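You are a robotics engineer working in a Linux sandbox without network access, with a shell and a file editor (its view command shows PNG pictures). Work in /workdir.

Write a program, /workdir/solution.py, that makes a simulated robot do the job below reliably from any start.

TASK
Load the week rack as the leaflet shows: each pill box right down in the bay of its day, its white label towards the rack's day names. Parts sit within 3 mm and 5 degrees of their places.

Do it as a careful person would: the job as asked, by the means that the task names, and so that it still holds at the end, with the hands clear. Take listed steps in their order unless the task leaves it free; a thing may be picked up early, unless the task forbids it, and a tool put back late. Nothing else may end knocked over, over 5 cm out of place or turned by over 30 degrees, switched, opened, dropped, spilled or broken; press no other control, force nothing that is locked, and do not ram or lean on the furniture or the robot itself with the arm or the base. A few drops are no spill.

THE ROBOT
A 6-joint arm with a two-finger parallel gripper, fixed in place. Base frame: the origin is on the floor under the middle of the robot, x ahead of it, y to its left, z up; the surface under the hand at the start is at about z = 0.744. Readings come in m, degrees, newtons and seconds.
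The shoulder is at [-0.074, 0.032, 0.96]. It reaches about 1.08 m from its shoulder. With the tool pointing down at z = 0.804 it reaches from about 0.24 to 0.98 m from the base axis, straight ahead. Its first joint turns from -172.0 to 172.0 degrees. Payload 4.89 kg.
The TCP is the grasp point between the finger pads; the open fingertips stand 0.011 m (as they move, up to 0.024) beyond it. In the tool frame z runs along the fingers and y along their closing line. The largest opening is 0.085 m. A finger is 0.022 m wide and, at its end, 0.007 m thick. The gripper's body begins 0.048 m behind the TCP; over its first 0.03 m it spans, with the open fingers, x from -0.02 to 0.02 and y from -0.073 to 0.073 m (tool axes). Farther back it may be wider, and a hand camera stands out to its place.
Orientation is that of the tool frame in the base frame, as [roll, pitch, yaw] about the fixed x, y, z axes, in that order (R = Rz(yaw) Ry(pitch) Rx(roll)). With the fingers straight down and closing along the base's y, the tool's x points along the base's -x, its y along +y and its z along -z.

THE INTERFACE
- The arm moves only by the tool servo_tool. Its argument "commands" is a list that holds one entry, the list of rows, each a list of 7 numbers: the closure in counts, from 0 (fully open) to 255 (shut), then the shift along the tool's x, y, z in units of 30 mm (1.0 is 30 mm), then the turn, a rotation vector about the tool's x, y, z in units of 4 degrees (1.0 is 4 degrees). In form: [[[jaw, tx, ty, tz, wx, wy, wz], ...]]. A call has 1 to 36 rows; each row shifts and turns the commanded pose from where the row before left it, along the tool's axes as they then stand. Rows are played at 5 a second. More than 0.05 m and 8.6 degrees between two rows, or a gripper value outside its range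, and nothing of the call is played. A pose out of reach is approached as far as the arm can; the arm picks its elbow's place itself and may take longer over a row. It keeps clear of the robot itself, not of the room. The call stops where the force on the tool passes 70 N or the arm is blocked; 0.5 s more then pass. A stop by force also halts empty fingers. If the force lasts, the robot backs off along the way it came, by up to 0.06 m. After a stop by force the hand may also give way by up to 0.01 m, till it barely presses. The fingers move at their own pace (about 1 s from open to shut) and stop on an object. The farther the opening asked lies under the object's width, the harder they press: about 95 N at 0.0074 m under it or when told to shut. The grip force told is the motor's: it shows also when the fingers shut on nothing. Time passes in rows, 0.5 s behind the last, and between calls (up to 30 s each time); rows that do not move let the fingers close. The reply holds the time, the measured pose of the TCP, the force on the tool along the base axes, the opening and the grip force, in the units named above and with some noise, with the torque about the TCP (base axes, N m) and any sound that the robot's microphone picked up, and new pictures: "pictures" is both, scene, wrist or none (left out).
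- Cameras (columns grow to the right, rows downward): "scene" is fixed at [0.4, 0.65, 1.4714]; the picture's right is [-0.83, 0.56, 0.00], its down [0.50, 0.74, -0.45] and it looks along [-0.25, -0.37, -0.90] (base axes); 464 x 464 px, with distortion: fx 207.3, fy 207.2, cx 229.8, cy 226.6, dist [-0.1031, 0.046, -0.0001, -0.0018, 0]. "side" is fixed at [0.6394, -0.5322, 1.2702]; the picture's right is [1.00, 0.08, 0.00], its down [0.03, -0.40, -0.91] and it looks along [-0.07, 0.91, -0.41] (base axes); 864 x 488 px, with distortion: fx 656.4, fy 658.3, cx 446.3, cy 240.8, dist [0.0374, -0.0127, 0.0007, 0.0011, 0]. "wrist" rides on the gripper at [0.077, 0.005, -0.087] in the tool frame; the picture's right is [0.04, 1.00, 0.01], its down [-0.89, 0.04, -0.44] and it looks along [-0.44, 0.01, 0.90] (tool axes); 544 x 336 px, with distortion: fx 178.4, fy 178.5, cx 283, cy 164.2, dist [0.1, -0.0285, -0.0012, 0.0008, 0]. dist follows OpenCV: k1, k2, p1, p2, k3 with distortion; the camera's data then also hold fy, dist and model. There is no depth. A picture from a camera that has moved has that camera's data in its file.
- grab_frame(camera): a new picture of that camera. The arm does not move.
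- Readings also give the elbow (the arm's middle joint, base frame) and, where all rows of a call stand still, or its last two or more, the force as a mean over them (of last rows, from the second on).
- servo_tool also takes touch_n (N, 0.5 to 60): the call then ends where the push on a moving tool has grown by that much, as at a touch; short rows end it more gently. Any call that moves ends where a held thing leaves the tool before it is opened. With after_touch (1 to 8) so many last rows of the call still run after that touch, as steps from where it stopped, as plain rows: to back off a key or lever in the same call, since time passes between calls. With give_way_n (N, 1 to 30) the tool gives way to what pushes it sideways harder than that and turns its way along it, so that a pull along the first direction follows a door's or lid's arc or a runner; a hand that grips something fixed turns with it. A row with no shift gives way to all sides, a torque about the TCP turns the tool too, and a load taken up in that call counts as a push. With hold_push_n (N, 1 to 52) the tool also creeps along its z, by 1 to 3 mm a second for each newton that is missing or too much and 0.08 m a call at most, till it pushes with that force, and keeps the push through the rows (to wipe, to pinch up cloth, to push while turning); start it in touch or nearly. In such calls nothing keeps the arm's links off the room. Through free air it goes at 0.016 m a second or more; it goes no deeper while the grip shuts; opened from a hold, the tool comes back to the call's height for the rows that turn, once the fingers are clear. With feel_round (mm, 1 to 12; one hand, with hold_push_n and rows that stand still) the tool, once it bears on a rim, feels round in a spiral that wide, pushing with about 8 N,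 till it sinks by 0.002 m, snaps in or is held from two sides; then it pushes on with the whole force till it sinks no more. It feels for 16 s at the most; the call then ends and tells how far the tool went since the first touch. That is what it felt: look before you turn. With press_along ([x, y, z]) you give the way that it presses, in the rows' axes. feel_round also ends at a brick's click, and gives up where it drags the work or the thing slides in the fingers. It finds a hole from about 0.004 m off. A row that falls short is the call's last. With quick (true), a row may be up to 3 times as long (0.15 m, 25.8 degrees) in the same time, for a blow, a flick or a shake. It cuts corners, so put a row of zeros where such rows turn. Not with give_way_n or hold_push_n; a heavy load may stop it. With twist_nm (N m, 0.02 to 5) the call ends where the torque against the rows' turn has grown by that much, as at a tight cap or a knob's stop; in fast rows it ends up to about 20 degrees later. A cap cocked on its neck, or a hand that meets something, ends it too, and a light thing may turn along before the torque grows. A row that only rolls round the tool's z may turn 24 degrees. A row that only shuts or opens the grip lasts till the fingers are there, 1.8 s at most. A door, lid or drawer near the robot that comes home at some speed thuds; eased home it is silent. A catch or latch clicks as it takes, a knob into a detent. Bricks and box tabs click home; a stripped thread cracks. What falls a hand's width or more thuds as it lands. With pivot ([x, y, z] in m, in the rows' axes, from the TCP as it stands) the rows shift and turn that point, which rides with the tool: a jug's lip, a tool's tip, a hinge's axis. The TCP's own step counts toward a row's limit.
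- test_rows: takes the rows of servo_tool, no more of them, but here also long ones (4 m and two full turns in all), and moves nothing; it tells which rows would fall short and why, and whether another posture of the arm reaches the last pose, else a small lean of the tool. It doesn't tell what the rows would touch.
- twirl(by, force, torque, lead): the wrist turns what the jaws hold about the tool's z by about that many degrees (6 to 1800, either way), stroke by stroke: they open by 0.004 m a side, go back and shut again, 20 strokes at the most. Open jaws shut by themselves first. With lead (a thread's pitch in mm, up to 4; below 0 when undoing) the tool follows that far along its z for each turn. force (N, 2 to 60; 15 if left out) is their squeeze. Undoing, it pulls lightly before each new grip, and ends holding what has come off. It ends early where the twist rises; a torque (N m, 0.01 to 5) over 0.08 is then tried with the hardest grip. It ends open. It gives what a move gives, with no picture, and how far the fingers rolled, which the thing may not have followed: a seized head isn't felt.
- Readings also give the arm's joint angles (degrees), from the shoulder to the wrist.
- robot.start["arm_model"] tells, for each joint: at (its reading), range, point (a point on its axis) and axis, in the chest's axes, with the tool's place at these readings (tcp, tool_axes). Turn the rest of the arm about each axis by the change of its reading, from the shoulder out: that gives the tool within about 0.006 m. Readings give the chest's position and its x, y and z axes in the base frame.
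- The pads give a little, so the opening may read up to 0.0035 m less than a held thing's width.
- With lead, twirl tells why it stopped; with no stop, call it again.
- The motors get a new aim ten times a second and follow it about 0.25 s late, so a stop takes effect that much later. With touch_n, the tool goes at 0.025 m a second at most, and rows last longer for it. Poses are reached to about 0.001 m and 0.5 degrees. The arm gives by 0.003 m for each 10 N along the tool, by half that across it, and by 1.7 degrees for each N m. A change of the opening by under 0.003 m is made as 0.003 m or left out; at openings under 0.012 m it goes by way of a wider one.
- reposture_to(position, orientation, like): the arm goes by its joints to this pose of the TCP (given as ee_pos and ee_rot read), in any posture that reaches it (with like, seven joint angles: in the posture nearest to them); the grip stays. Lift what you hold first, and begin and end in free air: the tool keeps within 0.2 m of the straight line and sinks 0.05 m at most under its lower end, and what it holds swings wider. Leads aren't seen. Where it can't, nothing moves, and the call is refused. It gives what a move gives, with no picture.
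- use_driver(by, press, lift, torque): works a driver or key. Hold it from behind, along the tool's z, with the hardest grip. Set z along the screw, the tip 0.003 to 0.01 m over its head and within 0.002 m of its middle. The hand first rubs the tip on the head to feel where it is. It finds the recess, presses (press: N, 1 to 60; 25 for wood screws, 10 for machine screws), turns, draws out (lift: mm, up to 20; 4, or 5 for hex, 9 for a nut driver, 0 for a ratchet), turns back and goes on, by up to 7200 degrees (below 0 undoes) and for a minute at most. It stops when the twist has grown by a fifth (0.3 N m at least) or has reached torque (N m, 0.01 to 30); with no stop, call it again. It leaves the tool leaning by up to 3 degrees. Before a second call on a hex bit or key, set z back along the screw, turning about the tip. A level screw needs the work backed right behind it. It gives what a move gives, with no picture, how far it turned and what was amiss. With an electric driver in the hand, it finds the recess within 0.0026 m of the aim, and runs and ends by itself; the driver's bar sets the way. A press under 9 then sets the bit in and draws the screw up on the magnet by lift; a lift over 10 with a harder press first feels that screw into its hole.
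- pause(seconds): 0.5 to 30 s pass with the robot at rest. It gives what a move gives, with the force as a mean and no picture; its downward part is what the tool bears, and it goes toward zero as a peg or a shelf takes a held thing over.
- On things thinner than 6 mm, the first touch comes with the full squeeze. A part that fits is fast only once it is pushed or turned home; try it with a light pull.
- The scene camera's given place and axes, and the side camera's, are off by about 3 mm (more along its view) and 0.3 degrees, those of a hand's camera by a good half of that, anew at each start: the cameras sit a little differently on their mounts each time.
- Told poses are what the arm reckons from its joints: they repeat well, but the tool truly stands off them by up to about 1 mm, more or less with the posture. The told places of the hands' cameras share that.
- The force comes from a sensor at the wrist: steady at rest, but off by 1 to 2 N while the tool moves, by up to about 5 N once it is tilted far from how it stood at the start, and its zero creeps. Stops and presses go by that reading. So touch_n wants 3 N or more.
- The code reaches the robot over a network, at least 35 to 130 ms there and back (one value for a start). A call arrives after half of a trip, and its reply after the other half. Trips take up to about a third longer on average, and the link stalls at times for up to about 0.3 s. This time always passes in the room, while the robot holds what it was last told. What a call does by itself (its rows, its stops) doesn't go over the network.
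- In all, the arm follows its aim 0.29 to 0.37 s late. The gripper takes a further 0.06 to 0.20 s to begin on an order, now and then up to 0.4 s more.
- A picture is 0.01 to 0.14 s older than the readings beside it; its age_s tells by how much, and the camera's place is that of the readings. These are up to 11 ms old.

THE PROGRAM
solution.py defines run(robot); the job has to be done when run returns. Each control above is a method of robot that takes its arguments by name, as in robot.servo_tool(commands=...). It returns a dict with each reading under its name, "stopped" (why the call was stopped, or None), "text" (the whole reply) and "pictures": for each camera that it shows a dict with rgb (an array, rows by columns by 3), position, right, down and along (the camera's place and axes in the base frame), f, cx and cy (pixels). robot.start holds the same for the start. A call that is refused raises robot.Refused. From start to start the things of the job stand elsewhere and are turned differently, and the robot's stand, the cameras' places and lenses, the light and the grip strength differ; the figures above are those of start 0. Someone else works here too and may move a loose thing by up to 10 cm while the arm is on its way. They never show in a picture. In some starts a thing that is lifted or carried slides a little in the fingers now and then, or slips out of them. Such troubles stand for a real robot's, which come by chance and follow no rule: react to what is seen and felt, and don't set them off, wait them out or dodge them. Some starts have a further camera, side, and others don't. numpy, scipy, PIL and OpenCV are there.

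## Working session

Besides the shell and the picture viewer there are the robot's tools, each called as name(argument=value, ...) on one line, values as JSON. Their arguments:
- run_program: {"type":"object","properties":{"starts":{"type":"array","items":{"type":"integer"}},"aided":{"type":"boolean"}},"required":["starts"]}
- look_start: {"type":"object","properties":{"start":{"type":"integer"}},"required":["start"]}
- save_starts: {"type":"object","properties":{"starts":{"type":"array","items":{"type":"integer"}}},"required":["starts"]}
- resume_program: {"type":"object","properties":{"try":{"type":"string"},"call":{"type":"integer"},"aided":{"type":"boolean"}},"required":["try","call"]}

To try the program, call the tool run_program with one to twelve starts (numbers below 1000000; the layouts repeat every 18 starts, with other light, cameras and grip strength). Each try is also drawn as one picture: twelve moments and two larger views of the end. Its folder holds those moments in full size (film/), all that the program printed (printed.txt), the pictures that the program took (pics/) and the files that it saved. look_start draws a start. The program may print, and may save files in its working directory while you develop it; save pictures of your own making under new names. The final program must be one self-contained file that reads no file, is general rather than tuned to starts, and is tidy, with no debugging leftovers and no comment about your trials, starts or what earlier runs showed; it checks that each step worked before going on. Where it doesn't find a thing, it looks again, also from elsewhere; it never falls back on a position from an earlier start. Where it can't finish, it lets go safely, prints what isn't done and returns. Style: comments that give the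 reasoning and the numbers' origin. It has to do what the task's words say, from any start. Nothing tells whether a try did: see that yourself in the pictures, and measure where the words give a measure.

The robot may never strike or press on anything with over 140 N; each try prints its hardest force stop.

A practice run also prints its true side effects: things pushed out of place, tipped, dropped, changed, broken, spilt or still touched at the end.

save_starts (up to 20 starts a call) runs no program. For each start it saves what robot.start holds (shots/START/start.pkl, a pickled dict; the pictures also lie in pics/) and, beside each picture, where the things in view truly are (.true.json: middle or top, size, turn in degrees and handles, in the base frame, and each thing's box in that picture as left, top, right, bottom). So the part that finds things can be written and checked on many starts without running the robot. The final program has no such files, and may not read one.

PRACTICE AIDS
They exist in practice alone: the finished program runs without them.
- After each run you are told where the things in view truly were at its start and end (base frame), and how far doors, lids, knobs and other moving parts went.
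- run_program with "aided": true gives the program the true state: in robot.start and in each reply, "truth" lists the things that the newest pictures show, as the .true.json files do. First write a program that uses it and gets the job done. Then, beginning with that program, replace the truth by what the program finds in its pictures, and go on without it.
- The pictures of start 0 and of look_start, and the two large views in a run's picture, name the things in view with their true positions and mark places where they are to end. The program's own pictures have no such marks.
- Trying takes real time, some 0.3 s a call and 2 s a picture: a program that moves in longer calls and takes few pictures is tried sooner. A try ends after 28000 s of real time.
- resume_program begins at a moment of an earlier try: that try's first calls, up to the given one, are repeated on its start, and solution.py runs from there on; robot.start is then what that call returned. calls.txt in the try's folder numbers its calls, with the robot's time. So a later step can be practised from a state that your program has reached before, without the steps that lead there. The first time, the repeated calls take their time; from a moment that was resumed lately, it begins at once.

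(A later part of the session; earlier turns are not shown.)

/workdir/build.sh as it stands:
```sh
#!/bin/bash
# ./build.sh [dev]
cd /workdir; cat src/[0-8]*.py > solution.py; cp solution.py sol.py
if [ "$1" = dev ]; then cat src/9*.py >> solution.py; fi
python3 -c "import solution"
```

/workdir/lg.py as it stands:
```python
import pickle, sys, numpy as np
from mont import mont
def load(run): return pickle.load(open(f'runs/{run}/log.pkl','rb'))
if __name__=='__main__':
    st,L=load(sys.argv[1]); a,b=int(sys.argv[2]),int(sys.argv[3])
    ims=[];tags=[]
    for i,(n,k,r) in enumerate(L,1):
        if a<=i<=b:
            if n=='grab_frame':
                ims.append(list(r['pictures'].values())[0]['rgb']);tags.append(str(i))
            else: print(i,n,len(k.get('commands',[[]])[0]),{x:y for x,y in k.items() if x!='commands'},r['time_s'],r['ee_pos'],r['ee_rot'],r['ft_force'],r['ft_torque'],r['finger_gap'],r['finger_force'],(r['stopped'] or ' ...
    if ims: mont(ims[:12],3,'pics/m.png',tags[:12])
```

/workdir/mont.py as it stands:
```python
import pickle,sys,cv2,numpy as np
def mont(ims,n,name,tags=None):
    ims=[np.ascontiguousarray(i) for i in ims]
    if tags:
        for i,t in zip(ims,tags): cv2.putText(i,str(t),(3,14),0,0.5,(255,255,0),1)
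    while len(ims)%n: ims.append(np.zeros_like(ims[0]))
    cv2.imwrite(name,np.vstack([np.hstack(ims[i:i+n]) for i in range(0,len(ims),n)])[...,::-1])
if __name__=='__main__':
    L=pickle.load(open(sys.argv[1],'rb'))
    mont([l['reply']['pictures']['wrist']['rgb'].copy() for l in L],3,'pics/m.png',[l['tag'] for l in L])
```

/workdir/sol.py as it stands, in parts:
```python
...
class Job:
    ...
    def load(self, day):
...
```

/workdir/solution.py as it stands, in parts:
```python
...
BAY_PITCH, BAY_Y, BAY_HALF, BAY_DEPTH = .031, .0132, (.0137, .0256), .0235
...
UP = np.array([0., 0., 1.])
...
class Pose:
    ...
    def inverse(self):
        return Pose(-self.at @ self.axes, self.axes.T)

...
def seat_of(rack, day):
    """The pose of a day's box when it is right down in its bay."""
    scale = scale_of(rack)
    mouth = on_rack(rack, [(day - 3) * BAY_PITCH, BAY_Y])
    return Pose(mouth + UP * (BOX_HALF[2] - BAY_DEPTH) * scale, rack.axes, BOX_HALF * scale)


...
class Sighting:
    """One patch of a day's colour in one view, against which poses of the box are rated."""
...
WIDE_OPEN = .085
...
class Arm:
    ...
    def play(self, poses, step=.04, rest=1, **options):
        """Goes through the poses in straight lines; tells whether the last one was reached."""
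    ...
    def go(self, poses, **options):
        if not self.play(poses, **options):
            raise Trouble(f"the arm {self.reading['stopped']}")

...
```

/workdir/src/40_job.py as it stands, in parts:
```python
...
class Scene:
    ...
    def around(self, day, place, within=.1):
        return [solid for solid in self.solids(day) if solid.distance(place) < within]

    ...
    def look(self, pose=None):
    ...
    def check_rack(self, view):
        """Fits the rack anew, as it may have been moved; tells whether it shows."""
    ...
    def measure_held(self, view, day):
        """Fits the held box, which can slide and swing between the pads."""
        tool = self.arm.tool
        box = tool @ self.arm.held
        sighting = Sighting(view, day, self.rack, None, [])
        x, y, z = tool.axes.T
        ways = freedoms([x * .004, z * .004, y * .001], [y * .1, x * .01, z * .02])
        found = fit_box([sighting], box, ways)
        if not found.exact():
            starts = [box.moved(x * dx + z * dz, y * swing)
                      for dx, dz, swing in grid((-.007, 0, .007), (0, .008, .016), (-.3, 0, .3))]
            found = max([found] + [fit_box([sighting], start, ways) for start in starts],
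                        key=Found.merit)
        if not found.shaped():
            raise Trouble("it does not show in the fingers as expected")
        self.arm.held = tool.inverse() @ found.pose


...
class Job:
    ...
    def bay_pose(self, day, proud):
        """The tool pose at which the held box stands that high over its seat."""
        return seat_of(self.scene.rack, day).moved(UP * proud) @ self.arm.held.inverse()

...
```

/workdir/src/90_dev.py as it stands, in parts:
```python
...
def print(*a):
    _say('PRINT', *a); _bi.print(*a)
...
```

```bash
cd /workdir; python3 lg.py 008_start4 24 35 | cut -c1-170; python3 lg.py 008_start4 68 79 | sed 's/.press_along.*)\]}//' | cut -c1-170;  python3 lg.py 008_start1 52 72 | sed 's/.press_along.*)\]}//'| cut -c1-170;  awk -F'[][]' '$2>=126 && $2<=146 || $2==198' runs/008_start13/dev.txt | grep -v spot| cut -c1-170; python3 lg.py 008_start13 126 187 | head -14 | cut -c1-170
```

```text
25 servo_tool 1 {} 57.9 [0.4262, 0.7088, 0.837] [-179.9, 0.4, -177.2] [-0.2, 0.2, -0.7] [-0.03, -0.02, 0.02] 0.0472 35.4 
26 servo_tool 8 {'touch_n': 5.0} 60.2 [0.4266, 0.7097, 0.8255] [-179.9, 0.4, -177.2] [0.0, -0.6, 2.5] [0.0, 0.05, 0.03] 0.0472 36.0 
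27 servo_tool 11 {'touch_n': 20.0} 63.1 [0.4272, 0.7094, 0.8058] [-180.0, 0.3, -177.1] [-2.4, -3.9, 19.3] [-0.11, 0.1, 0.03] 0.0472 36.6 
28 servo_tool 3 {} 65.4 [0.4272, 0.7093, 0.8057] [-180.0, 0.3, -177.1] [0.0, 0.2, -0.2] [-0.03, -0.01, 0.02] 0.0561 0.0 
29 servo_tool 4 {} 66.9 [0.427, 0.7093, 0.8395] [-180.0, 0.3, -177.1] [-0.4, 0.0, -0.4] [-0.01, -0.05, 0.01] 0.0561 0.0 
30 servo_tool 4 {} 68.4 [0.4261, 0.7095, 0.8554] [179.8, -0.1, -177.1] [-0.2, -0.1, -0.8] [0.03, -0.02, 0.03] 0.0561 0.0 
32 servo_tool 3 {} 71.0 [0.4261, 0.7095, 0.8554] [179.8, -0.1, -177.1] [0.0, -0.1, -0.9] [0.01, 0.0, 0.01] 0.0 60.6 
33 servo_tool 4 {} 72.5 [0.4272, 0.7092, 0.8552] [179.8, -0.1, -177.1] [0.1, 0.2, -1.1] [-0.02, 0.02, 0.02] 0.0 61.0 
34 servo_tool 12 {'touch_n': 20.0} 75.5 [0.4273, 0.7092, 0.8365] [-179.8, 0.1, -177.1] [0.0, -0.7, 2.5] [0.07, 0.02, 0.03] 0.0 68.3 stopped in row 12: the force o
35 servo_tool 3 {} 76.8 [0.4272, 0.7091, 0.8562] [-179.8, 0.1, -177.2] [0.2, -0.2, -0.4] [0.02, 0.03, 0.01] 0.0 60.7 
68 servo_tool 4 {} 142.3 [0.3714, 0.7075, 0.8782] [-180.0, 0.1, -177.2] [-0.5, 0.0, -0.5] [0.0, -0.07, 0.02] 0.0472 36.2 
69 servo_tool 10 {'touch_n': 5.0} 145.0 [0.3714, 0.7074, 0.833] [-180.0, 0.1, -177.3] [-0.1, -0.2, -0.5] [0.02, -0.01, 0.01] 0.0472 35.3 
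71 servo_tool 1 {} 146.1 [0.3714, 0.7074, 0.833] [179.5, 0.3, -176.8] [0.3, 0.0, -0.5] [0.0, 0.06, 0.01] 0.0472 35.6 
72 servo_tool 8 {'touch_n': 5.0} 148.3 [0.3709, 0.7071, 0.8236] [179.5, 0.3, -176.8] [-0.7, -0.7, -0.5] [-0.04, -0.04, -0.03] 0.0472 35.6 stopped in row 8: the force on
73 servo_tool 4 {} 149.8 [0.3711, 0.7074, 0.8318] [179.5, 0.3, -176.8] [-0.1, 0.2, -0.8] [-0.03, -0.03, 0.0] 0.0472 36.1 
74 servo_tool 2 {'touch_n': 5.0} 150.9 [0.3708, 0.7077, 0.8326] [179.5, 0.3, -176.8] [-0.1, 0.2, -1.0] [-0.03, -0.02, 0.0] 0.0472 35.5 
76 servo_tool 1 {} 151.9 [0.3708, 0.7077, 0.8325] [179.5, 0.3, -176.8] [-0.1, 0.1, -0.8] [0.0, -0.02, 0.01] 0.0472 35.8 
77 servo_tool 8 {'touch_n': 5.0} 154.2 [0.3708, 0.7075, 0.8223] [-180.0, 0.1, -176.8] [0.2, 0.4, -3.2] [-0.07, -0.02, 0.02] 0.0472 35.3 stopped in row 8: the force on
78 servo_tool 5 {'hold_push_n': 10.0, 'feel_round': 3.0,  171.8 [0.3715, 0.707, 0.8061] [179.5, 0.1, -177.7] [-0.2, 0.0, 9.4] [-0.01, 0.02, 0.04] 0.0472 35.8 
79 servo_tool 6 {'touch_n': 20.0} 173.7 [0.3714, 0.7073, 0.8009] [179.7, 0.5, -178.3] [-0.7, -3.7, 24.0] [-0.22, 0.01, -0.09] 0.0472 36.6 
52 servo_tool 4 {} 104.2 [0.5871, 0.3896, 0.8847] [179.5, 0.7, 117.3] [0.5, -0.5, -0.1] [0.08, 0.07, 0.0] 0.0496 15.6 
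53 servo_tool 11 {'touch_n': 5.0} 107.0 [0.5868, 0.3903, 0.8365] [179.5, 0.7, 117.3] [0.2, -0.4, 0.1] [0.05, 0.05, 0.02] 0.0496 15.7 
55 servo_tool 1 {} 108.0 [0.588, 0.3904, 0.8364] [179.5, 0.7, 117.3] [0.1, -0.8, 0.6] [0.13, 0.01, 0.02] 0.0496 15.5 
56 servo_tool 7 {'touch_n': 5.0} 110.1 [0.5885, 0.3905, 0.827] [179.7, 0.3, 117.3] [0.2, -0.6, 4.4] [-0.01, 0.2, 0.05] 0.0496 15.7 
57 servo_tool 4 {} 111.6 [0.5882, 0.3905, 0.8338] [179.7, 0.3, 117.3] [-0.1, -0.5, -0.6] [0.09, -0.01, 0.01] 0.0496 16.3 
58 servo_tool 2 {'touch_n': 5.0} 112.6 [0.5881, 0.3904, 0.8355] [179.7, 0.3, 117.3] [0.3, -0.1, -1.3] [0.03, 0.07, 0.01] 0.0496 15.6 
60 servo_tool 1 {} 113.6 [0.5878, 0.3897, 0.8355] [179.5, 0.7, 117.8] [0.7, -0.1, -0.3] [0.01, 0.12, -0.01] 0.0496 15.4 
61 servo_tool 7 {'touch_n': 5.0} 115.7 [0.5876, 0.3897, 0.8271] [179.6, 0.7, 117.6] [0.7, -0.7, 1.5] [0.05, 0.25, 0.01] 0.0496 15.9 stopped in row 7: the force on
62 servo_tool 5 {'hold_push_n': 10.0, 'feel_round': 3.0,  133.0 [0.5849, 0.3899, 0.8215] [178.4, 1.6, 118.5] [5.7, 7.1, 4.7] [0.28, 0.02, -0.43] 0.0496 16.3 
63 servo_tool 10 {'touch_n': 20.0} 134.9 [0.586, 0.3886, 0.8141] [179.2, 1.3, 118.2] [0.5, -1.5, -4.1] [0.12, 0.03, -0.04] 0.0492 16.2 stopped in row 7: the force on
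64 servo_tool 3 {} 136.9 [0.586, 0.3886, 0.8141] [179.2, 1.3, 118.2] [0.0, -0.3, 0.5] [0.03, 0.0, 0.02] 0.0588 0.1 
65 servo_tool 4 {} 138.4 [0.5861, 0.389, 0.8594] [179.2, 1.3, 118.2] [0.3, 0.0, -0.4] [-0.02, 0.03, -0.02] 0.0588 0.0 
66 servo_tool 4 {} 139.9 [0.5874, 0.3902, 0.8574] [179.9, -0.1, 118.2] [0.5, -0.2, 0.0] [0.05, 0.1, 0.03] 0.0588 0.1 
68 servo_tool 3 {} 142.9 [0.5874, 0.3902, 0.8574] [179.9, -0.1, 118.2] [0.5, -0.3, 0.0] [0.07, 0.1, 0.02] 0.0 21.5 
69 servo_tool 4 {} 144.4 [0.5858, 0.3913, 0.8669] [179.9, -0.1, 118.2] [0.6, -0.3, 0.0] [0.06, 0.09, 0.01] 0.0 21.9 
70 servo_tool 15 {'touch_n': 20.0} 146.9 [0.5865, 0.3914, 0.8512] [179.9, -0.1, 118.2] [0.5, -0.6, 0.2] [0.1, 0.1, 0.0] 0.0 21.7 stopped in row 10: the force o
71 servo_tool 14 {'touch_n': 55.0} 150.4 [0.5853, 0.3904, 0.8371] [179.6, 0.0, 118.2] [-11.1, -2.0, 49.0] [-0.01, 0.34, -0.01] 0.0 17.3 
72 servo_tool 3 {} 151.7 [0.5852, 0.3892, 0.8452] [180.0, 0.1, 118.2] [0.3, -0.4, -0.6] [0.07, 0.05, -0.01] 0.0 21.8 
[126] check_rack -> True (1, (<493.8 673.8 764.9|0.0 0.0 -106.0>, 0.9404, []))
[126] refit 6 -> False (13, Found(<248.8 999.6 777.9|0.0 0.0 -177.2> ov0.89 ed0.96 lb0.00))
[126] refit 4 -> True (1, Found(<346.3 818.2 777.0|0.0 0.0 57.7> ov0.86 ed0.93 lb0.95))
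[126] choose_grip 4 True -> (<346.3 818.2 800.8|-180.0 0.0 -122.3>, 0.0487, 0.0667) 
[130] choose_target 4 True -> (<497.8 641.1 810.4|-179.9 0.2 74.2>, True) 
[132] measure_held 4 -> None ((1, Found(<497.9 642.1 863.6|-0.0 0.6 -106.7> ov0.94 ed0.75 lb1.00)), <1.0 -0.4 22.6|-179.7 -0.8 -179.2>)
[132] check_rack -> True (1, (<494.2 672.5 765.5|0.0 0.0 -106.0>, 0.9412, []))
[132] choose_target 4 True -> (<498.5 639.1 810.1|-179.7 0.8 74.8>, True) 
[135] measure_held 4 -> None ((28, Found(<498.3 638.5 819.3|-0.6 -16.2 -106.4> ov0.83 ed0.57 lb0.59)), <-0.5 -0.1 19.5|179.7 15.1 -179.0>)
[135] check_rack -> True (1, (<494.3 672.6 764.9|0.0 0.0 -106.1>, 0.9420, []))
[135] enter_bay 4 -> False <1.5 0.4 32.5|-0.6 -16.2 -0.3>
[137] measure_held 4 -> None ((1, Found(<499.2 641.1 864.3|-0.3 -2.4 -106.0> ov0.89 ed0.77 lb0.69)), <2.4 0.0 21.4|180.0 1.7 -178.9>)
[137] check_rack -> True (1, (<494.2 672.6 765.0|0.0 0.0 -106.0>, 0.9340, []))
[137] choose_target 4 True -> (<497.4 637.1 808.3|180.0 -1.7 75.1>, True) 
[140] measure_held 4 -> None ((28, Found(<497.6 637.6 820.3|0.0 -17.5 -105.0> ov0.82 ed0.62 lb0.53)), <0.1 0.1 17.3|-179.9 19.3 180.0>)
[140] check_rack -> True (1, (<494.1 672.4 764.8|0.0 0.0 -106.1>, 0.8556, []))
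[140] enter_bay 4 -> False <2.3 0.1 33.7|0.0 -17.5 1.1>
[142] measure_held 4 -> None ((28, Found(<498.1 638.7 860.2|0.4 2.6 -105.6> ov0.95 ed0.83 lb1.00)), <0.6 0.4 23.2|-179.5 -0.8 -179.4>)
[142] check_rack -> True (1, (<494.3 672.6 765.5|0.0 0.0 -106.0>, 0.9238, []))
[142] choose_target 4 True -> (<498.1 639.9 810.5|-179.5 0.8 74.6>, True) 
[145] PRINT Friday's box: it does not show in the fingers as expected
[145] choose_target 4 -> (<325.3 685.0 801.6|-179.5 0.8 -149.4>, False) 
[198] check_rack -> False (7, (<495.5 670.5 765.2|0.0 0.0 -106.1>, 0.9722, []))
127 servo_tool 4 {} 275.6 [0.3462, 0.8185, 0.8448] [-179.8, -0.2, -122.6] [-0.5, -0.4, 0.8] [0.04, -0.08, -0.01] 0.0668 0.1 
128 servo_tool 10 {'touch_n': 5.0} 278.4 [0.3465, 0.8184, 0.8005] [-179.9, 0.2, -122.1] [0.0, -0.7, 0.5] [0.11, 0.02, 0.02] 0.0668 0.1 
129 servo_tool 3 {} 280.8 [0.3465, 0.8184, 0.8007] [-179.9, 0.2, -122.1] [-0.3, -1.0, 0.7] [0.14, -0.04, 0.0] 0.0491 17.0 
130 servo_tool 5 {} 282.6 [0.3464, 0.8185, 0.8308] [-179.9, 0.2, -122.1] [-0.3, -0.1, -0.1] [-0.02, -0.04, 0.0] 0.0491 17.2 
131 servo_tool 27 {} 288.8 [0.4981, 0.6411, 0.8862] [-179.7, 0.2, 74.1] [-0.5, -0.4, 0.2] [0.06, -0.04, -0.02] 0.0491 17.2 
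133 servo_tool 4 {} 290.5 [0.499, 0.6392, 0.887] [-179.7, 1.1, 74.6] [-0.2, -0.4, -0.1] [0.03, -0.02, 0.0] 0.0491 16.9 
134 servo_tool 11 {'touch_n': 5.0} 293.5 [0.4988, 0.6393, 0.8388] [-179.7, 1.1, 74.6] [-0.4, -0.6, 0.1] [0.07, -0.04, 0.01] 0.0491 17.2 
136 servo_tool 5 {} 295.6 [0.4987, 0.639, 0.8858] [-179.7, 0.7, 75.1] [-0.2, -0.6, 0.2] [0.06, -0.01, 0.0] 0.0491 17.3 
138 servo_tool 4 {} 297.3 [0.4967, 0.6371, 0.8855] [-179.9, -1.8, 75.0] [-0.2, 0.0, -0.4] [-0.01, -0.01, 0.01] 0.0491 17.5 
139 servo_tool 11 {'touch_n': 5.0} 300.2 [0.4973, 0.637, 0.8376] [-179.9, -1.8, 75.0] [-0.5, -0.5, 0.3] [0.06, -0.07, 0.01] 0.0491 17.3 
141 servo_tool 5 {} 302.3 [0.4975, 0.6375, 0.8833] [-179.9, -1.8, 75.0] [-0.3, -0.4, 0.3] [0.03, -0.02, 0.0] 0.0491 17.3 
143 servo_tool 4 {} 304.2 [0.4987, 0.6396, 0.8881] [-179.7, 0.7, 75.0] [0.5, -0.1, 0.0] [-0.01, 0.07, -0.01] 0.0491 17.1 
144 servo_tool 11 {'touch_n': 5.0} 307.2 [0.4988, 0.6403, 0.8397] [-179.7, 0.7, 74.5] [-0.7, -0.7, 0.4] [0.11, -0.1, 0.0] 0.0491 17.1 
146 servo_tool 23 {} 312.9 [0.3251, 0.6858, 0.8877] [-179.6, 0.6, -149.2] [-0.1, -0.7, 0.6] [0.09, -0.02, 0.01] 0.0491 16.6 
```

View /workdir/pics/m.png

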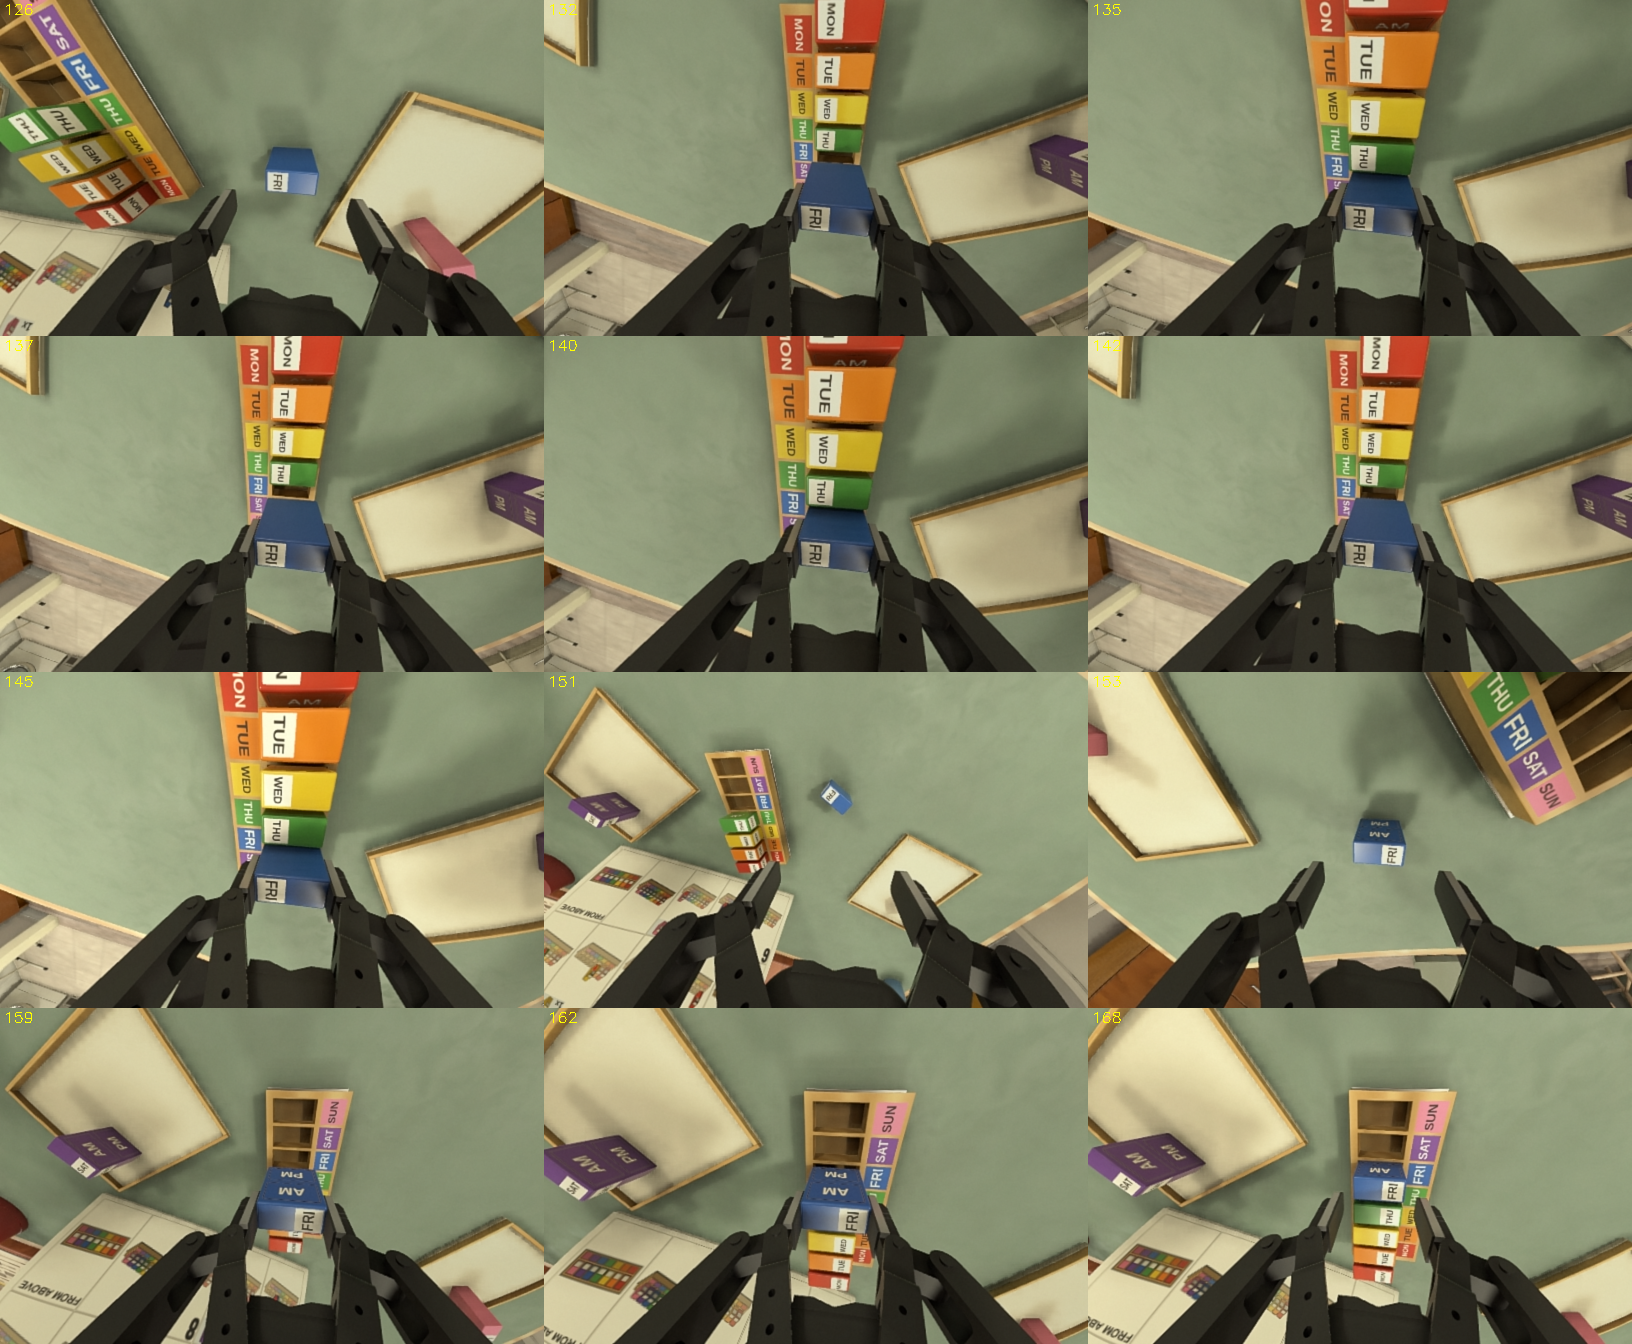

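```bash
cd /workdir; python3 - <<'E'
s=open('src/40_job.py').read()
s=s.replace("sighting = Sighting(view, day, self.rack, None, [])","sighting = Sighting(view, day, self.rack, None, self.around(day, box.at))")
open('src/40_job.py','w').write(s)
E
./build.sh dev; cat >> solution.py <<'E'

def _enter(self, day):
    arm, scene = self.arm, self.scene
    arm.play([self.bay_pose(day, BAY_DEPTH + .006)], step=.005, touch_n=self.TOUCH)
    view = scene.look(); scene.measure_held(view, day); scene.check_rack(view)
    arm.go([self.bay_pose(day, BAY_DEPTH + .004)], step=.005)
    out = []; f0 = np.array(arm.reading['ft_force']); t0 = np.array(arm.reading['ft_torque'])
    jaw = float(np.clip(255 * (1 - arm.opening / WIDE_OPEN), 0, 255))
    for i in range(20):
        d = -UP @ arm.aim.axes * .002 / .03
        arm.reading = arm.robot.servo_tool(commands=[[[jaw, *d, 0, 0, 0]]])
        rel = seat_of(scene.rack, day).inverse() @ arm.tool @ arm.held
        f = (arm.reading['ft_force'] - f0) @ scene.rack.axes; t = (arm.reading['ft_torque'] - t0) @ scene.rack.axes
        out.append([*rel.at * 1000, *f, *t])
        if f[2] > 30: break
    np.save(f'prof{day}.npy', out)
    arm.aim = arm.tool
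    return True
Job.enter_bay = _enter
Job.push_home = lambda s, d: False
E
```

```text
(no output)
```

run_program(starts=[1,2,3,6], aided=true)

```text
start 1: the program ran to its end; ended at 474 s after 307 calls; force stops 0; side effects: none; picture: runs/009_start1/film.png
truly, at the start (base frame, m): week rack middle [0.572, 0.452, 0.761], turned 118.0 degrees; monday pill box middle [0.374, 0.766, 0.78], turned 114.0 degrees; tuesday pill box middle [0.793, 0.248, 0.78], turned 89.0 degrees; wednesday pill box middle [0.469, 0.799, 0.78], turned 80.0 degrees; thursday pill box middle [0.734, 0.286, 0.78], turned 104.0 degrees; friday pill box middle [0.658, 0.214, 0.78], turned 173.0 degrees; saturday pill box middle [0.416, 0.738, 0.78], turned -62.0 degrees; sunday pill box middle [0.343, 0.846, 0.78], turned -27.0 degrees
truly, at the end (base frame, m): week rack middle [0.572, 0.452, 0.761], turned 118.0 degrees; monday pill box middle [0.602, 0.364, 0.784], turned 118.0 degrees; tuesday pill box middle [0.588, 0.391, 0.784], turned 118.0 degrees; wednesday pill box middle [0.574, 0.418, 0.784], turned 117.0 degrees; thursday pill box middle [0.56, 0.445, 0.784], turned 118.0 degrees; friday pill box middle [0.546, 0.473, 0.784], turned 118.0 degrees; saturday pill box middle [0.531, 0.5, 0.784], turned 118.0 degrees; sunday pill box middle [0.517, 0.527, 0.784], turned 118.0 degrees; chemist tray middle [0.724, 0.244, 0.752], turned -62.0 degrees; pill rack leaflet middle [0.777, 0.666, 0.878], turned -61.0 degrees
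All seven boxes are right down in their bays.

start 2: the program ran to its end; ended at 1692 s after 872 calls; force stops 0; side effects: none; picture: runs/009_start2/film.png
truly, at the start (base frame, m): week rack middle [0.442, 0.505, 0.755], turned -40.0 degrees; monday pill box middle [0.684, 0.284, 0.774], turned 66.0 degrees; tuesday pill box middle [0.334, 0.762, 0.774], turned 30.0 degrees; wednesday pill box middle [0.41, 0.722, 0.769], turned 108.0 degrees; thursday pill box middle [0.625, 0.45, 0.769], turned 82.0 degrees; friday pill box middle [0.341, 0.657, 0.769], turned 110.0 degrees; saturday pill box middle [0.775, 0.346, 0.774], turned 172.0 degrees; sunday pill box middle [0.224, 0.717, 0.774], turned -75.0 degrees; chemist tray middle [0.737, 0.337, 0.746], turned -58.0 degrees
truly, at the end (base frame, m): week rack middle [0.442, 0.505, 0.755], turned -40.0 degrees; monday pill box middle [0.382, 0.574, 0.778], turned -40.0 degrees; tuesday pill box middle [0.405, 0.555, 0.778], turned -40.0 degrees; wednesday pill box middle [0.428, 0.535, 0.778], turned -39.0 degrees; thursday pill box middle [0.451, 0.517, 0.778], turned -40.0 degrees; friday pill box middle [0.475, 0.496, 0.778], turned -40.0 degrees; saturday pill box middle [0.784, 0.136, 0.752], turned -180.0 degrees; sunday pill box middle [0.521, 0.457, 0.778], turned -39.0 degrees; pill box tray middle [0.243, 0.756, 0.746], turned -47.0 degrees; chemist tray middle [0.737, 0.337, 0.746], turned -58.0 degrees
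Friday's box: when pressed, its top is felt +0.0215 m from its seated height
Friday's box: it does not show where it was
Friday's box: it does not show where it was
Friday's box: no grip on it is clear
Friday's box: it does not show where it was
Friday's box: no grip on it is clear
Friday's box: no grip on it is clear
Friday's box: no grip on it is clear
Friday's box: no grip on it is clear
Friday's box: it does not show where it was
Saturday's box: it slipped out of the fingers
Saturday's box: no grip on it is clear
Saturday's box: no grip on it is clear
Saturday's box: no grip on it is clear
Saturday's box: no grip on it is clear
Saturday's box: no grip on it is clear
Saturday's box: no grip on it is clear
Saturday's box: no grip on it is clear
Saturday's box: no grip on it is clear
Sunday's box: it slipped out of the fingers
Friday's box: it does not show where it was
Friday's box: no grip on it is clear
Friday's box: it does not show where it was
Friday's box: no grip on it is clear
Friday's box: no grip on it is clear
Friday's box: it does not show where it was
Friday's box: no grip on it is clear
Friday's box: it does not show where it was
Friday's box: it does not show where it was
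Saturday's box: no grip on it is clear
Saturday's box: no grip on it is clear
Saturday's box: no grip on it is clear
Saturday's box: no grip on it is clear
Saturday's box: no grip on it is clear
Saturday's box: no grip on it is clear
Saturday's box: no grip on it is clear
Saturday's box: no grip on it is clear
Saturday's box: no grip on it is clear
Saturday's box: no grip on it is clear
Saturday's box: no grip on it is clear
Saturday's box: no grip on it is clear
Saturday's box: no grip on it is clear
Saturday's box: no grip on it is clear
Saturday's box: no grip on it is clear
Saturday's box: no grip on it is clear
Saturday's box: no grip on it is clear
Saturday's box: no grip on it is clear
Saturday's box: no grip on it is clear
Saturday's box: no grip on it is clear
Not seen right down in their bays: Saturday

start 3: the program ran to its end; ended at 574 s after 348 calls; force stops 0; side effects: none; picture: runs/009_start3/film.png
truly, at the start (base frame, m): week rack middle [0.605, 0.498, 0.757], turned -6.0 degrees; monday pill box middle [0.913, 0.127, 0.776], turned 6.0 degrees; tuesday pill box middle [0.514, 0.721, 0.776], turned -113.0 degrees; wednesday pill box middle [0.451, 0.671, 0.776], turned -159.0 degrees; thursday pill box middle [0.441, 0.725, 0.776], turned 91.0 degrees; friday pill box middle [0.846, 0.177, 0.776], turned 75.0 degrees; saturday pill box middle [0.865, 0.046, 0.776], turned -152.0 degrees; sunday pill box middle [0.414, 0.815, 0.771], turned -107.0 degrees; chemist tray middle [0.864, 0.117, 0.748], turned -41.0 degrees
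truly, at the end (base frame, m): week rack middle [0.606, 0.499, 0.757], turned -6.0 degrees; monday pill box middle [0.516, 0.523, 0.78], turned -7.0 degrees; tuesday pill box middle [0.546, 0.519, 0.78], turned -6.0 degrees; wednesday pill box middle [0.577, 0.516, 0.78], turned -7.0 degrees; thursday pill box middle [0.607, 0.513, 0.78], turned -6.0 degrees; friday pill box middle [0.638, 0.509, 0.78], turned -6.0 degrees; saturday pill box middle [0.668, 0.506, 0.78], turned -7.0 degrees; sunday pill box middle [0.699, 0.503, 0.78], turned -6.0 degrees; pill box tray middle [0.488, 0.693, 0.748], turned -75.0 degrees; pill rack leaflet middle [0.885, 0.607, 0.874], turned -64.0 degrees
Friday's box: it slipped out of the fingers
Saturday's box: it slipped out of the fingers
All seven boxes are right down in their bays.

start 6: the program ran to its end; ended at 461 s after 305 calls; force stops 0; side effects: none; picture: runs/009_start6/film.png
truly, at the start (base frame, m): week rack middle [0.501, 0.484, 0.748], turned -52.0 degrees; monday pill box middle [0.829, 0.216, 0.762], turned 7.0 degrees; tuesday pill box middle [0.277, 0.877, 0.762], turned 138.0 degrees; wednesday pill box middle [0.348, 0.708, 0.767], turned -10.0 degrees; thursday pill box middle [0.72, 0.309, 0.767], turned -159.0 degrees; friday pill box middle [0.292, 0.651, 0.767], turned 172.0 degrees; saturday pill box middle [0.759, 0.424, 0.767], turned -32.0 degrees; sunday pill box middle [0.329, 0.796, 0.767], turned 31.0 degrees; pill box tray middle [0.305, 0.717, 0.739], turned -58.0 degrees
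truly, at the end (base frame, m): week rack middle [0.502, 0.485, 0.748], turned -52.0 degrees; monday pill box middle [0.457, 0.563, 0.77], turned -52.0 degrees; tuesday pill box middle [0.476, 0.54, 0.77], turned -52.0 degrees; wednesday pill box middle [0.494, 0.516, 0.77], turned -51.0 degrees; thursday pill box middle [0.512, 0.493, 0.77], turned -52.0 degrees; friday pill box middle [0.531, 0.47, 0.77], turned -52.0 degrees; saturday pill box middle [0.549, 0.446, 0.77], turned -52.0 degrees; sunday pill box middle [0.568, 0.423, 0.77], turned -53.0 degrees; chemist tray middle [0.731, 0.36, 0.739], turned -38.0 degrees; pill box tray middle [0.305, 0.717, 0.739], turned -58.0 degrees
All seven boxes are right down in their bays.
```

```bash
cd /workdir; python3 - <<'E'
import numpy as np
for s in (1,2,3,6):
    print('start',s)
    for d in range(7):
        try: p=np.load(f'runs/009_start{s}/prof{d}.npy')
        except: continue
        print(' ',d,'xy %.1f %.1f'%tuple(p[2,:2]),' '.join(f'{z:.0f}:{f:.0f}' for z,f in p[:,[2,5]]),'| maxlat %.0f'%np.abs(p[:-3,3:5]).max())
E
grep -nE "PRINT" runs/009_start2/dev.txt | head -13 | cut -c1-80; grep -E "inspect|left the tool" runs/009_start2/dev.txt runs/009_start3/dev.txt -h | head -30 | cut -c1-120
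```

```text
start 1
  0 xy -0.3 -0.2 26:0 24:0 21:1 21:4 20:5 18:6 17:9 16:10 14:11 12:11 10:11 8:10 6:11 4:11 2:11 0:12 0:16 0:20 -1:21 -3:21 | maxlat 4
  1 xy 0.7 -0.1 25:-0 23:-1 21:1 21:5 21:7 20:10 19:12 18:16 17:18 16:20 14:21 12:20 11:21 8:20 6:21 4:21 3:21 1:21 -2:21 -4:21 | maxlat 9
  2 xy -0.8 -0.3 25:-0 23:0 22:0 21:3 20:5 19:7 18:9 16:11 15:12 14:12 11:12 9:12 8:12 6:12 3:13 1:12 0:14 0:18 -1:20 -2:21 | maxlat 4
  3 xy 0.1 0.1 25:0 23:1 22:1 20:1 20:5 18:6 17:8 15:10 13:10 11:10 9:10 8:10 5:10 3:10 1:10 -0:10 -0:14 -1:17 -1:21 -3:22 | maxlat 3
  4 xy 0.1 0.2 25:0 24:-0 22:0 21:4 20:5 19:7 18:9 17:11 15:12 13:12 11:11 10:12 7:11 5:11 4:11 1:12 1:15 0:19 -1:21 -2:22 | maxlat 2
  5 xy -0.3 0.3 26:0 24:-0 22:1 20:3 19:4 18:5 16:6 14:6 12:6 10:6 8:6 6:5 4:6 2:6 1:7 1:13 1:16 1:20 -0:22 -2:21 | maxlat 4
  6 xy 0.0 0.7 25:0 23:0 22:2 21:3 20:5 18:6 17:9 16:9 14:11 12:10 10:10 8:10 6:10 4:10 2:10 1:14 1:17 1:20 -0:21 -3:21 | maxlat 4
start 2
  0 xy 0.1 -0.0 25:0 23:0 22:-0 21:3 19:4 17:5 16:6 14:6 12:6 10:6 8:6 6:6 4:6 2:6 1:7 1:12 0:16 -2:17 -3:16 -5:17 | maxlat 4
  1 xy 0.0 0.8 26:-0 23:-0 21:0 21:3 20:5 19:6 17:8 16:9 15:11 13:10 10:10 9:10 7:10 5:11 2:11 1:11 1:14 -0:17 -4:14 -6:15 | maxlat 3
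  2 xy -0.0 -0.2 26:-0 24:0 21:0 20:2 19:3 17:5 15:5 14:5 11:5 9:5 8:5 6:5 4:5 2:5 1:8 1:12 0:16 -2:15 -4:15 -7:15 | maxlat 3
  3 xy 0.5 0.3 26:0 23:0 21:2 20:3 19:4 17:5 16:6 14:7 12:7 10:7 8:7 6:6 4:6 2:6 1:8 1:12 0:16 -1:17 -3:17 -5:17 | maxlat 4
  4 xy -0.2 -0.3 25:0 24:-0 22:-0 21:0 19:2 17:4 15:5 14:6 12:6 10:6 8:6 6:6 4:6 2:6 0:7 0:12 -0:16 -3:15 -5:15 -6:15 | maxlat 4
  6 xy -0.1 0.2 26:0 24:0 21:0 21:3 19:5 18:5 17:7 15:8 13:9 11:9 9:9 7:9 6:9 3:9 2:9 1:14 1:15 -1:17 -4:15 -6:16 | maxlat 3
start 3
  0 xy -0.2 0.1 25:-0 23:-1 22:2 22:6 20:4 19:8 18:9 17:10 16:12 14:12 12:13 10:12 8:12 5:12 4:12 2:12 1:15 1:21 1:23 1:28 | maxlat 5
  1 xy -0.4 0.1 25:-0 23:0 21:0 21:4 20:6 19:7 18:9 17:11 15:13 13:13 12:13 10:13 7:13 6:13 4:13 2:13 0:13 0:20 0:23 0:28 | maxlat 2
  2 xy 0.4 -0.7 25:0 23:-0 22:0 21:4 20:5 19:6 17:8 16:8 14:8 12:8 10:8 7:8 6:9 4:9 1:8 0:10 0:14 0:18 0:23 0:26 | maxlat 2
  3 xy 0.5 0.1 25:1 23:0 21:1 20:3 19:4 18:5 16:7 14:7 13:8 11:7 9:7 7:8 5:7 3:7 1:7 0:10 0:14 0:18 0:23 0:26 | maxlat 3
  4 xy 0.1 -0.2 26:-0 23:-0 21:-1 21:4 21:5 19:6 18:8 17:9 15:10 13:10 12:11 10:11 7:11 5:11 4:11 2:10 0:12 0:17 0:20 0:25 | maxlat 3
  5 xy -0.6 -0.4 25:-0 24:0 22:1 20:1 19:4 18:6 17:7 16:8 15:10 13:10 11:11 10:11 7:10 6:11 3:10 2:11 -1:12 -1:16 -1:20 -1:23 | maxlat 3
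  6 xy 0.0 -0.6 25:-0 24:-0 22:0 21:3 19:4 18:6 17:7 16:9 14:10 12:10 11:9 9:9 6:9 4:10 2:9 0:9 -0:12 -0:17 -0:20 -0:24 | maxlat 3
start 6
  0 xy 0.6 0.4 25:0 24:0 21:-0 20:2 17:1 16:3 14:4 12:4 11:3 8:4 7:3 5:4 3:4 1:4 0:7 0:12 0:15 -0:17 -1:21 -3:22 | maxlat 3
  1 xy 0.1 -0.0 25:0 24:-0 21:-0 20:1 18:2 16:2 14:2 12:2 10:2 9:2 6:2 3:2 2:2 0:2 0:9 0:13 -0:16 -0:18 -0:22 -2:24 | maxlat 4
  2 xy -0.7 0.3 25:-0 23:-0 22:-0 21:2 18:2 16:4 15:4 13:4 11:4 9:4 7:5 5:4 3:4 1:4 0:7 0:11 0:15 0:22 0:24 -1:24 | maxlat 2
  3 xy 0.3 0.1 26:-0 23:-0 22:0 20:1 18:2 16:4 15:4 14:4 11:5 10:4 7:5 5:4 3:4 1:5 -0:6 -0:9 -0:15 -0:19 -0:23 -1:24 | maxlat 3
  4 xy 0.8 0.1 25:0 23:0 21:0 20:1 18:1 16:2 14:3 12:2 10:3 8:3 6:3 4:3 3:3 0:4 0:8 0:14 0:18 0:21 -1:23 -2:25 | maxlat 5
  5 xy 0.3 -0.2 26:1 24:0 21:0 20:1 18:2 16:3 15:3 13:3 11:4 8:3 7:3 5:3 3:3 1:3 0:8 0:11 0:19 0:21 0:23 -1:25 | maxlat 5
  6 xy -0.2 -0.2 25:-0 23:-0 21:-0 20:2 18:1 16:1 15:1 12:1 10:1 8:1 6:1 4:1 2:1 1:1 0:6 0:9 0:14 -0:16 -0:22 -1:24 | maxlat 4
121:[227] PRINT Friday's box: when pressed, its top is felt +0.0215 m from its s
127:[233] PRINT Friday's box: it does not show where it was
133:[239] PRINT Friday's box: it does not show where it was
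140:[245] PRINT Friday's box: no grip on it is clear
146:[251] PRINT Friday's box: it does not show where it was
153:[257] PRINT Friday's box: no grip on it is clear
160:[263] PRINT Friday's box: no grip on it is clear
167:[269] PRINT Friday's box: no grip on it is clear
174:[275] PRINT Friday's box: no grip on it is clear
180:[281] PRINT Friday's box: it does not show where it was
187:[290] PRINT Saturday's box: it slipped out of the fingers
206:[316] PRINT Saturday's box: no grip on it is clear
217:[331] PRINT Saturday's box: no grip on it is clear
[290] STOP {} stopped in row 4: the held thing left the tool [0.7538, 0.3569, 0.8759] [0.2, -0.4, -0.6] 0.0435 0.1 []
[302] inspect 5 -> True (90, <809.8 321.9 758.3|-115.0 -90.0 -83.1>)
[329] inspect 5 -> True (90, <785.0 135.2 752.5|79.0 -90.0 101.0>)
[344] inspect 5 -> True (90, <785.0 135.2 752.8|81.0 -90.0 99.1>)
[358] inspect 5 -> True (90, <784.9 135.2 752.4|87.0 -90.0 93.4>)
[372] inspect 5 -> True (90, <785.1 135.1 752.4|72.0 -90.0 107.9>)
[386] inspect 5 -> True (90, <785.0 135.0 752.3|77.1 -90.0 103.2>)
[401] inspect 5 -> True (90, <784.6 135.3 751.6|65.0 -90.0 115.5>)
[415] inspect 5 -> True (90, <785.0 135.1 752.5|79.1 -90.0 101.1>)
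[426] STOP {} stopped in row 5: the held thing left the tool [0.2957, 0.6548, 0.876] [-0.2, -0.1, -0.3] 0.0435 0.1 []
[539] inspect 4 -> True (90, <472.5 498.8 796.7|0.2 -15.2 -40.0>)
[590] inspect 5 -> True (90, <785.1 135.3 752.4|38.1 -90.0 141.8>)
[604] inspect 5 -> True (90, <785.1 135.1 752.4|83.5 -90.0 96.7>)
[618] inspect 5 -> True (90, <785.0 135.1 752.4|76.5 -90.0 103.6>)
[632] inspect 5 -> True (90, <785.1 135.2 752.4|78.4 -90.0 101.8>)
[646] inspect 5 -> True (90, <785.1 135.1 752.4|67.2 -90.0 112.7>)
[660] inspect 5 -> True (90, <785.0 135.1 752.5|80.8 -90.0 99.3>)
[675] inspect 5 -> True (90, <785.0 135.1 752.4|84.6 -90.0 95.5>)
[689] inspect 5 -> True (90, <785.2 135.1 752.7|75.6 -90.0 104.4>)
[703] inspect 5 -> True (90, <785.0 135.2 752.4|60.0 -90.0 120.1>)
[718] inspect 5 -> True (90, <785.0 135.1 752.2|76.5 -90.0 103.8>)
[736] inspect 5 -> True (90, <784.6 135.3 752.1|106.1 -90.0 74.2>)
[751] inspect 5 -> True (90, <785.0 135.1 752.4|83.6 -90.0 96.7>)
[765] inspect 5 -> True (90, <785.0 135.3 752.5|73.6 -90.0 106.6>)
[779] inspect 5 -> True (90, <785.2 135.2 752.2|72.9 -90.0 107.1>)
[793] inspect 5 -> True (90, <785.2 135.0 752.3|75.3 -90.0 104.6>)
[808] inspect 5 -> True (90, <785.0 135.0 752.5|72.8 -90.0 107.3>)
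[822] inspect 5 -> True (90, <785.1 135.0 752.7|76.6 -90.0 103.3>)
[836] inspect 5 -> True (90, <785.0 135.2 752.6|73.3 -90.0 106.8>)
[850] inspect 5 -> True (90, <785.0 135.2 752.6|71.7 -90.0 108.3>)
```

```bash
cd /workdir; awk -F'[][]' '$2>=186 && $2<=246 || $2>=530 && $2<=545' runs/009_start2/dev.txt | cut -c1-150; python3 lg.py 009_start2 213 251 | head -14 | cut -c1-170
```

```text
[187] check_rack -> True (1, (<445.4 506.1 755.5|0.0 0.0 -39.3>, 1.0000, []))
[187] refit 6 -> False (13, Found(<222.9 717.9 773.5|0.0 0.0 -74.1> ov0.59 ed1.00 lb0.00))
[187] spot 6 -> ([0.2275 0.7344 0.7713]) (12, Found(<223.1 740.2 764.3|0.0 0.0 -140.5> ov0.72 ed0.76 lb0.10))
[187] refit 4 -> True (1, Found(<341.8 657.9 768.2|0.0 0.0 110.6> ov0.96 ed0.99 lb1.00))
[187] choose_grip 4 True -> (<341.8 657.9 792.3|180.0 0.0 -69.4>, 0.0493, 0.0673) 
[191] choose_target 4 True -> (<477.3 496.8 802.1|180.0 0.0 140.6>, True) 
[193] measure_held 4 -> None ((1, Found(<477.2 497.0 855.0|0.3 -0.4 -38.0> ov0.95 ed0.66 lb0.69)), <0.5 0.1 23.2|-179.8 0.5 178.7>)
[193] check_rack -> True (1, (<443.5 506.1 754.9|0.0 0.0 -39.6>, 0.9524, []))
[193] choose_target 4 True -> (<475.9 496.1 800.3|-179.8 -0.5 139.1>, True) 
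[196] measure_held 4 -> None ((1, Found(<472.7 498.0 808.8|-0.1 2.8 -40.2> ov0.95 ed0.67 lb0.87)), <3.2 -0.4 21.2|-179.9 -2.2 179.3>)
[196] check_rack -> True (1, (<443.6 505.8 755.6|0.0 0.0 -39.7>, 0.7683, []))
[219] pressing 4 -> <475.5 496.3 831.1|180.0 0.0 139.1> 
[221] check_rack -> True (1, (<443.6 505.9 755.4|0.0 0.0 -39.7>, 0.8110, []))
[221] refit 4 -> True (13, Found(<476.1 495.5 795.2|0.0 0.0 -41.0> ov0.92 ed0.65 lb0.55))
[221] pressing 4 -> <475.4 496.4 831.0|-180.0 0.0 138.9> 
[224] STOP {'touch_n': 20.0} stopped in row 6: touch [0.4769, 0.4982, 0.8632] [0.4, -0.3, -0.3] 0.0 29.1 []
[225] STOP {'touch_n': 55.0} stopped in row 14: touch [0.4781, 0.5, 0.8525] [0.7, -0.3, 4.3] 0.0 29.1 []
[227] PRINT Friday's box: when pressed, its top is felt +0.0215 m from its seated height
[231] check_rack -> True (1, (<443.3 505.7 754.6|0.0 0.0 -39.7>, 0.8000, []))
[231] spot 4 -> () (12, Found(<468.1 508.3 777.9|0.0 0.0 -39.7> ov0.61 ed0.65 lb0.70))
[231] choose_grip 4 True -> None 
[233] check_rack -> True (1, (<443.7 505.7 755.0|0.0 0.0 -39.7>, 0.9294, []))
[233] refit 4 -> False (13, Found(<469.5 507.9 779.5|0.0 0.0 -41.3> ov0.89 ed0.45 lb0.55))
[233] PRINT Friday's box: it does not show where it was
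[237] check_rack -> True (1, (<443.6 505.8 754.4|0.0 0.0 -39.7>, 0.8111, []))
[237] spot 4 -> () (12, Found(<468.0 505.8 782.8|0.0 0.0 -39.7> ov0.64 ed0.77 lb0.90))
[237] choose_grip 4 True -> None 
[239] check_rack -> True (1, (<443.3 505.8 754.9|0.0 0.0 -39.7>, 0.9467, []))
[239] refit 4 -> False (13, Found(<468.5 506.9 783.5|0.0 0.0 -42.0> ov0.88 ed0.53 lb0.75))
[239] PRINT Friday's box: it does not show where it was
[243] check_rack -> True (1, (<443.6 505.9 754.5|0.0 0.0 -39.7>, 0.8167, []))
[243] spot 4 -> () (12, Found(<468.9 507.7 778.6|0.0 0.0 -38.6> ov0.65 ed0.76 lb0.75))
[243] choose_grip 4 True -> None 
[245] check_rack -> True (1, (<443.6 506.0 755.2|0.0 0.0 -39.7>, 0.9294, []))
[245] refit 4 -> True (13, Found(<469.3 507.9 780.1|0.0 0.0 -41.0> ov0.89 ed0.45 lb0.50))
[245] choose_grip 4 True -> None 
[245] PRINT Friday's box: no grip on it is clear
[531] check_rack -> True (1, (<443.5 505.7 755.0|0.0 0.0 -39.7>, 0.7558, []))
[531] spot 4 -> ([0.4781 0.5123 0.7713]) (12, Found(<470.0 508.1 773.4|0.0 0.0 -38.3> ov0.56 ed0.66 lb0.65))
[535] locate6 2 Found(<472.2 498.9 796.0|0.6 -14.7 -40.2> ov0.77 ed0.81 lb0.82)
[537] locate6 3 Found(<472.4 498.8 796.6|0.3 -15.2 -40.3> ov0.77 ed0.81 lb0.88)
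[539] locate6 4 Found(<472.5 498.8 796.7|0.2 -15.2 -40.0> ov0.80 ed0.84 lb0.91)
[539] inspect 4 -> True (90, <472.5 498.8 796.7|0.2 -15.2 -40.0>)
[539] choose_grip 4 True -> (<471.6 499.5 823.1|179.8 6.0 140.0>, 0.0493, 0.0673) 
[541] check_rack -> True (1, (<443.3 506.0 755.4|0.0 0.0 -39.6>, 0.8796, []))
[541] spot 5 -> () (0, None)
[541] refit 4 -> True (1, Found(<472.3 498.5 796.4|0.2 -15.2 -39.8> ov0.89 ed0.93 lb1.00))
[541] choose_grip 4 True -> (<471.4 499.1 822.8|179.8 6.0 140.2>, 0.0493, 0.0673) 
[545] choose_target 4 True -> (<480.1 492.5 803.7|-180.0 -9.4 140.2>, True) 
213 servo_tool 1 {} 348.0 [0.4772, 0.4952, 0.8031] [179.9, 2.6, 139.5] [-4.3, -3.9, 17.1] [-0.23, 0.1, -0.03] 0.0488 23.7 
214 servo_tool 1 {} 348.9 [0.4772, 0.4951, 0.8028] [179.9, 2.9, 139.5] [-6.1, -7.8, 24.8] [0.02, -0.25, -0.03] 0.0488 24.2 
215 servo_tool 1 {} 350.3 [0.4772, 0.4955, 0.802] [179.6, 3.0, 139.6] [-6.8, -7.0, 26.2] [0.06, -0.26, 0.06] 0.0491 22.9 
216 servo_tool 1 {} 351.1 [0.4769, 0.4957, 0.8013] [179.5, 3.0, 139.6] [-3.5, -5.8, 26.7] [-0.2, -0.19, 0.01] 0.0496 24.4 
217 servo_tool 1 {} 352.6 [0.4769, 0.4958, 0.8009] [179.4, 2.9, 139.6] [-0.6, -2.2, 24.2] [-0.04, -0.28, 0.07] 0.0503 35.3 
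218 servo_tool 3 {} 354.9 [0.4765, 0.4955, 0.8009] [179.5, 2.9, 139.6] [-0.1, 0.1, -0.9] [0.0, -0.04, -0.01] 0.0597 0.0 
219 servo_tool 5 {} 356.5 [0.4774, 0.4948, 0.8324] [-180.0, 2.1, 139.7] [0.1, -0.5, -1.0] [0.08, -0.01, -0.01] 0.0597 0.1 
220 servo_tool 4 {} 358.0 [0.475, 0.4964, 0.851] [-179.9, 0.2, 139.0] [0.1, -0.2, -0.9] [0.03, -0.01, -0.01] 0.0597 0.0 
222 servo_tool 3 {} 360.9 [0.4776, 0.5005, 0.8632] [179.1, 0.3, 139.0] [4.2, 9.2, 23.2] [0.12, -0.17, 0.03] 0.0 26.0 
223 servo_tool 4 {} 362.4 [0.4751, 0.4961, 0.8647] [179.9, -0.3, 139.0] [2.8, 6.9, 19.6] [0.06, -0.07, -0.01] 0.0 25.6 
224 servo_tool 17 {'touch_n': 20.0} 364.1 [0.4769, 0.4982, 0.8632] [179.1, 0.0, 139.2] [0.4, -0.3, -0.3] [0.06, 0.06, 0.0] 0.0 29.1 stopped in row 6: the force on
225 servo_tool 19 {'touch_n': 55.0} 367.5 [0.4781, 0.5, 0.8525] [178.7, 0.2, 139.1] [0.7, -0.3, 4.3] [-0.02, 0.05, 0.0] 0.0 29.1 stopped in row 14: the force o
226 servo_tool 3 {} 368.8 [0.4767, 0.5002, 0.871] [178.7, 0.2, 139.1] [0.8, 0.5, -1.3] [-0.06, 0.11, -0.02] 0.0 29.1 
227 servo_tool 3 {} 371.2 [0.4766, 0.5003, 0.871] [178.7, 0.2, 139.1] [0.7, 0.3, -1.3] [-0.03, 0.09, -0.03] 0.0852 0.0 
```

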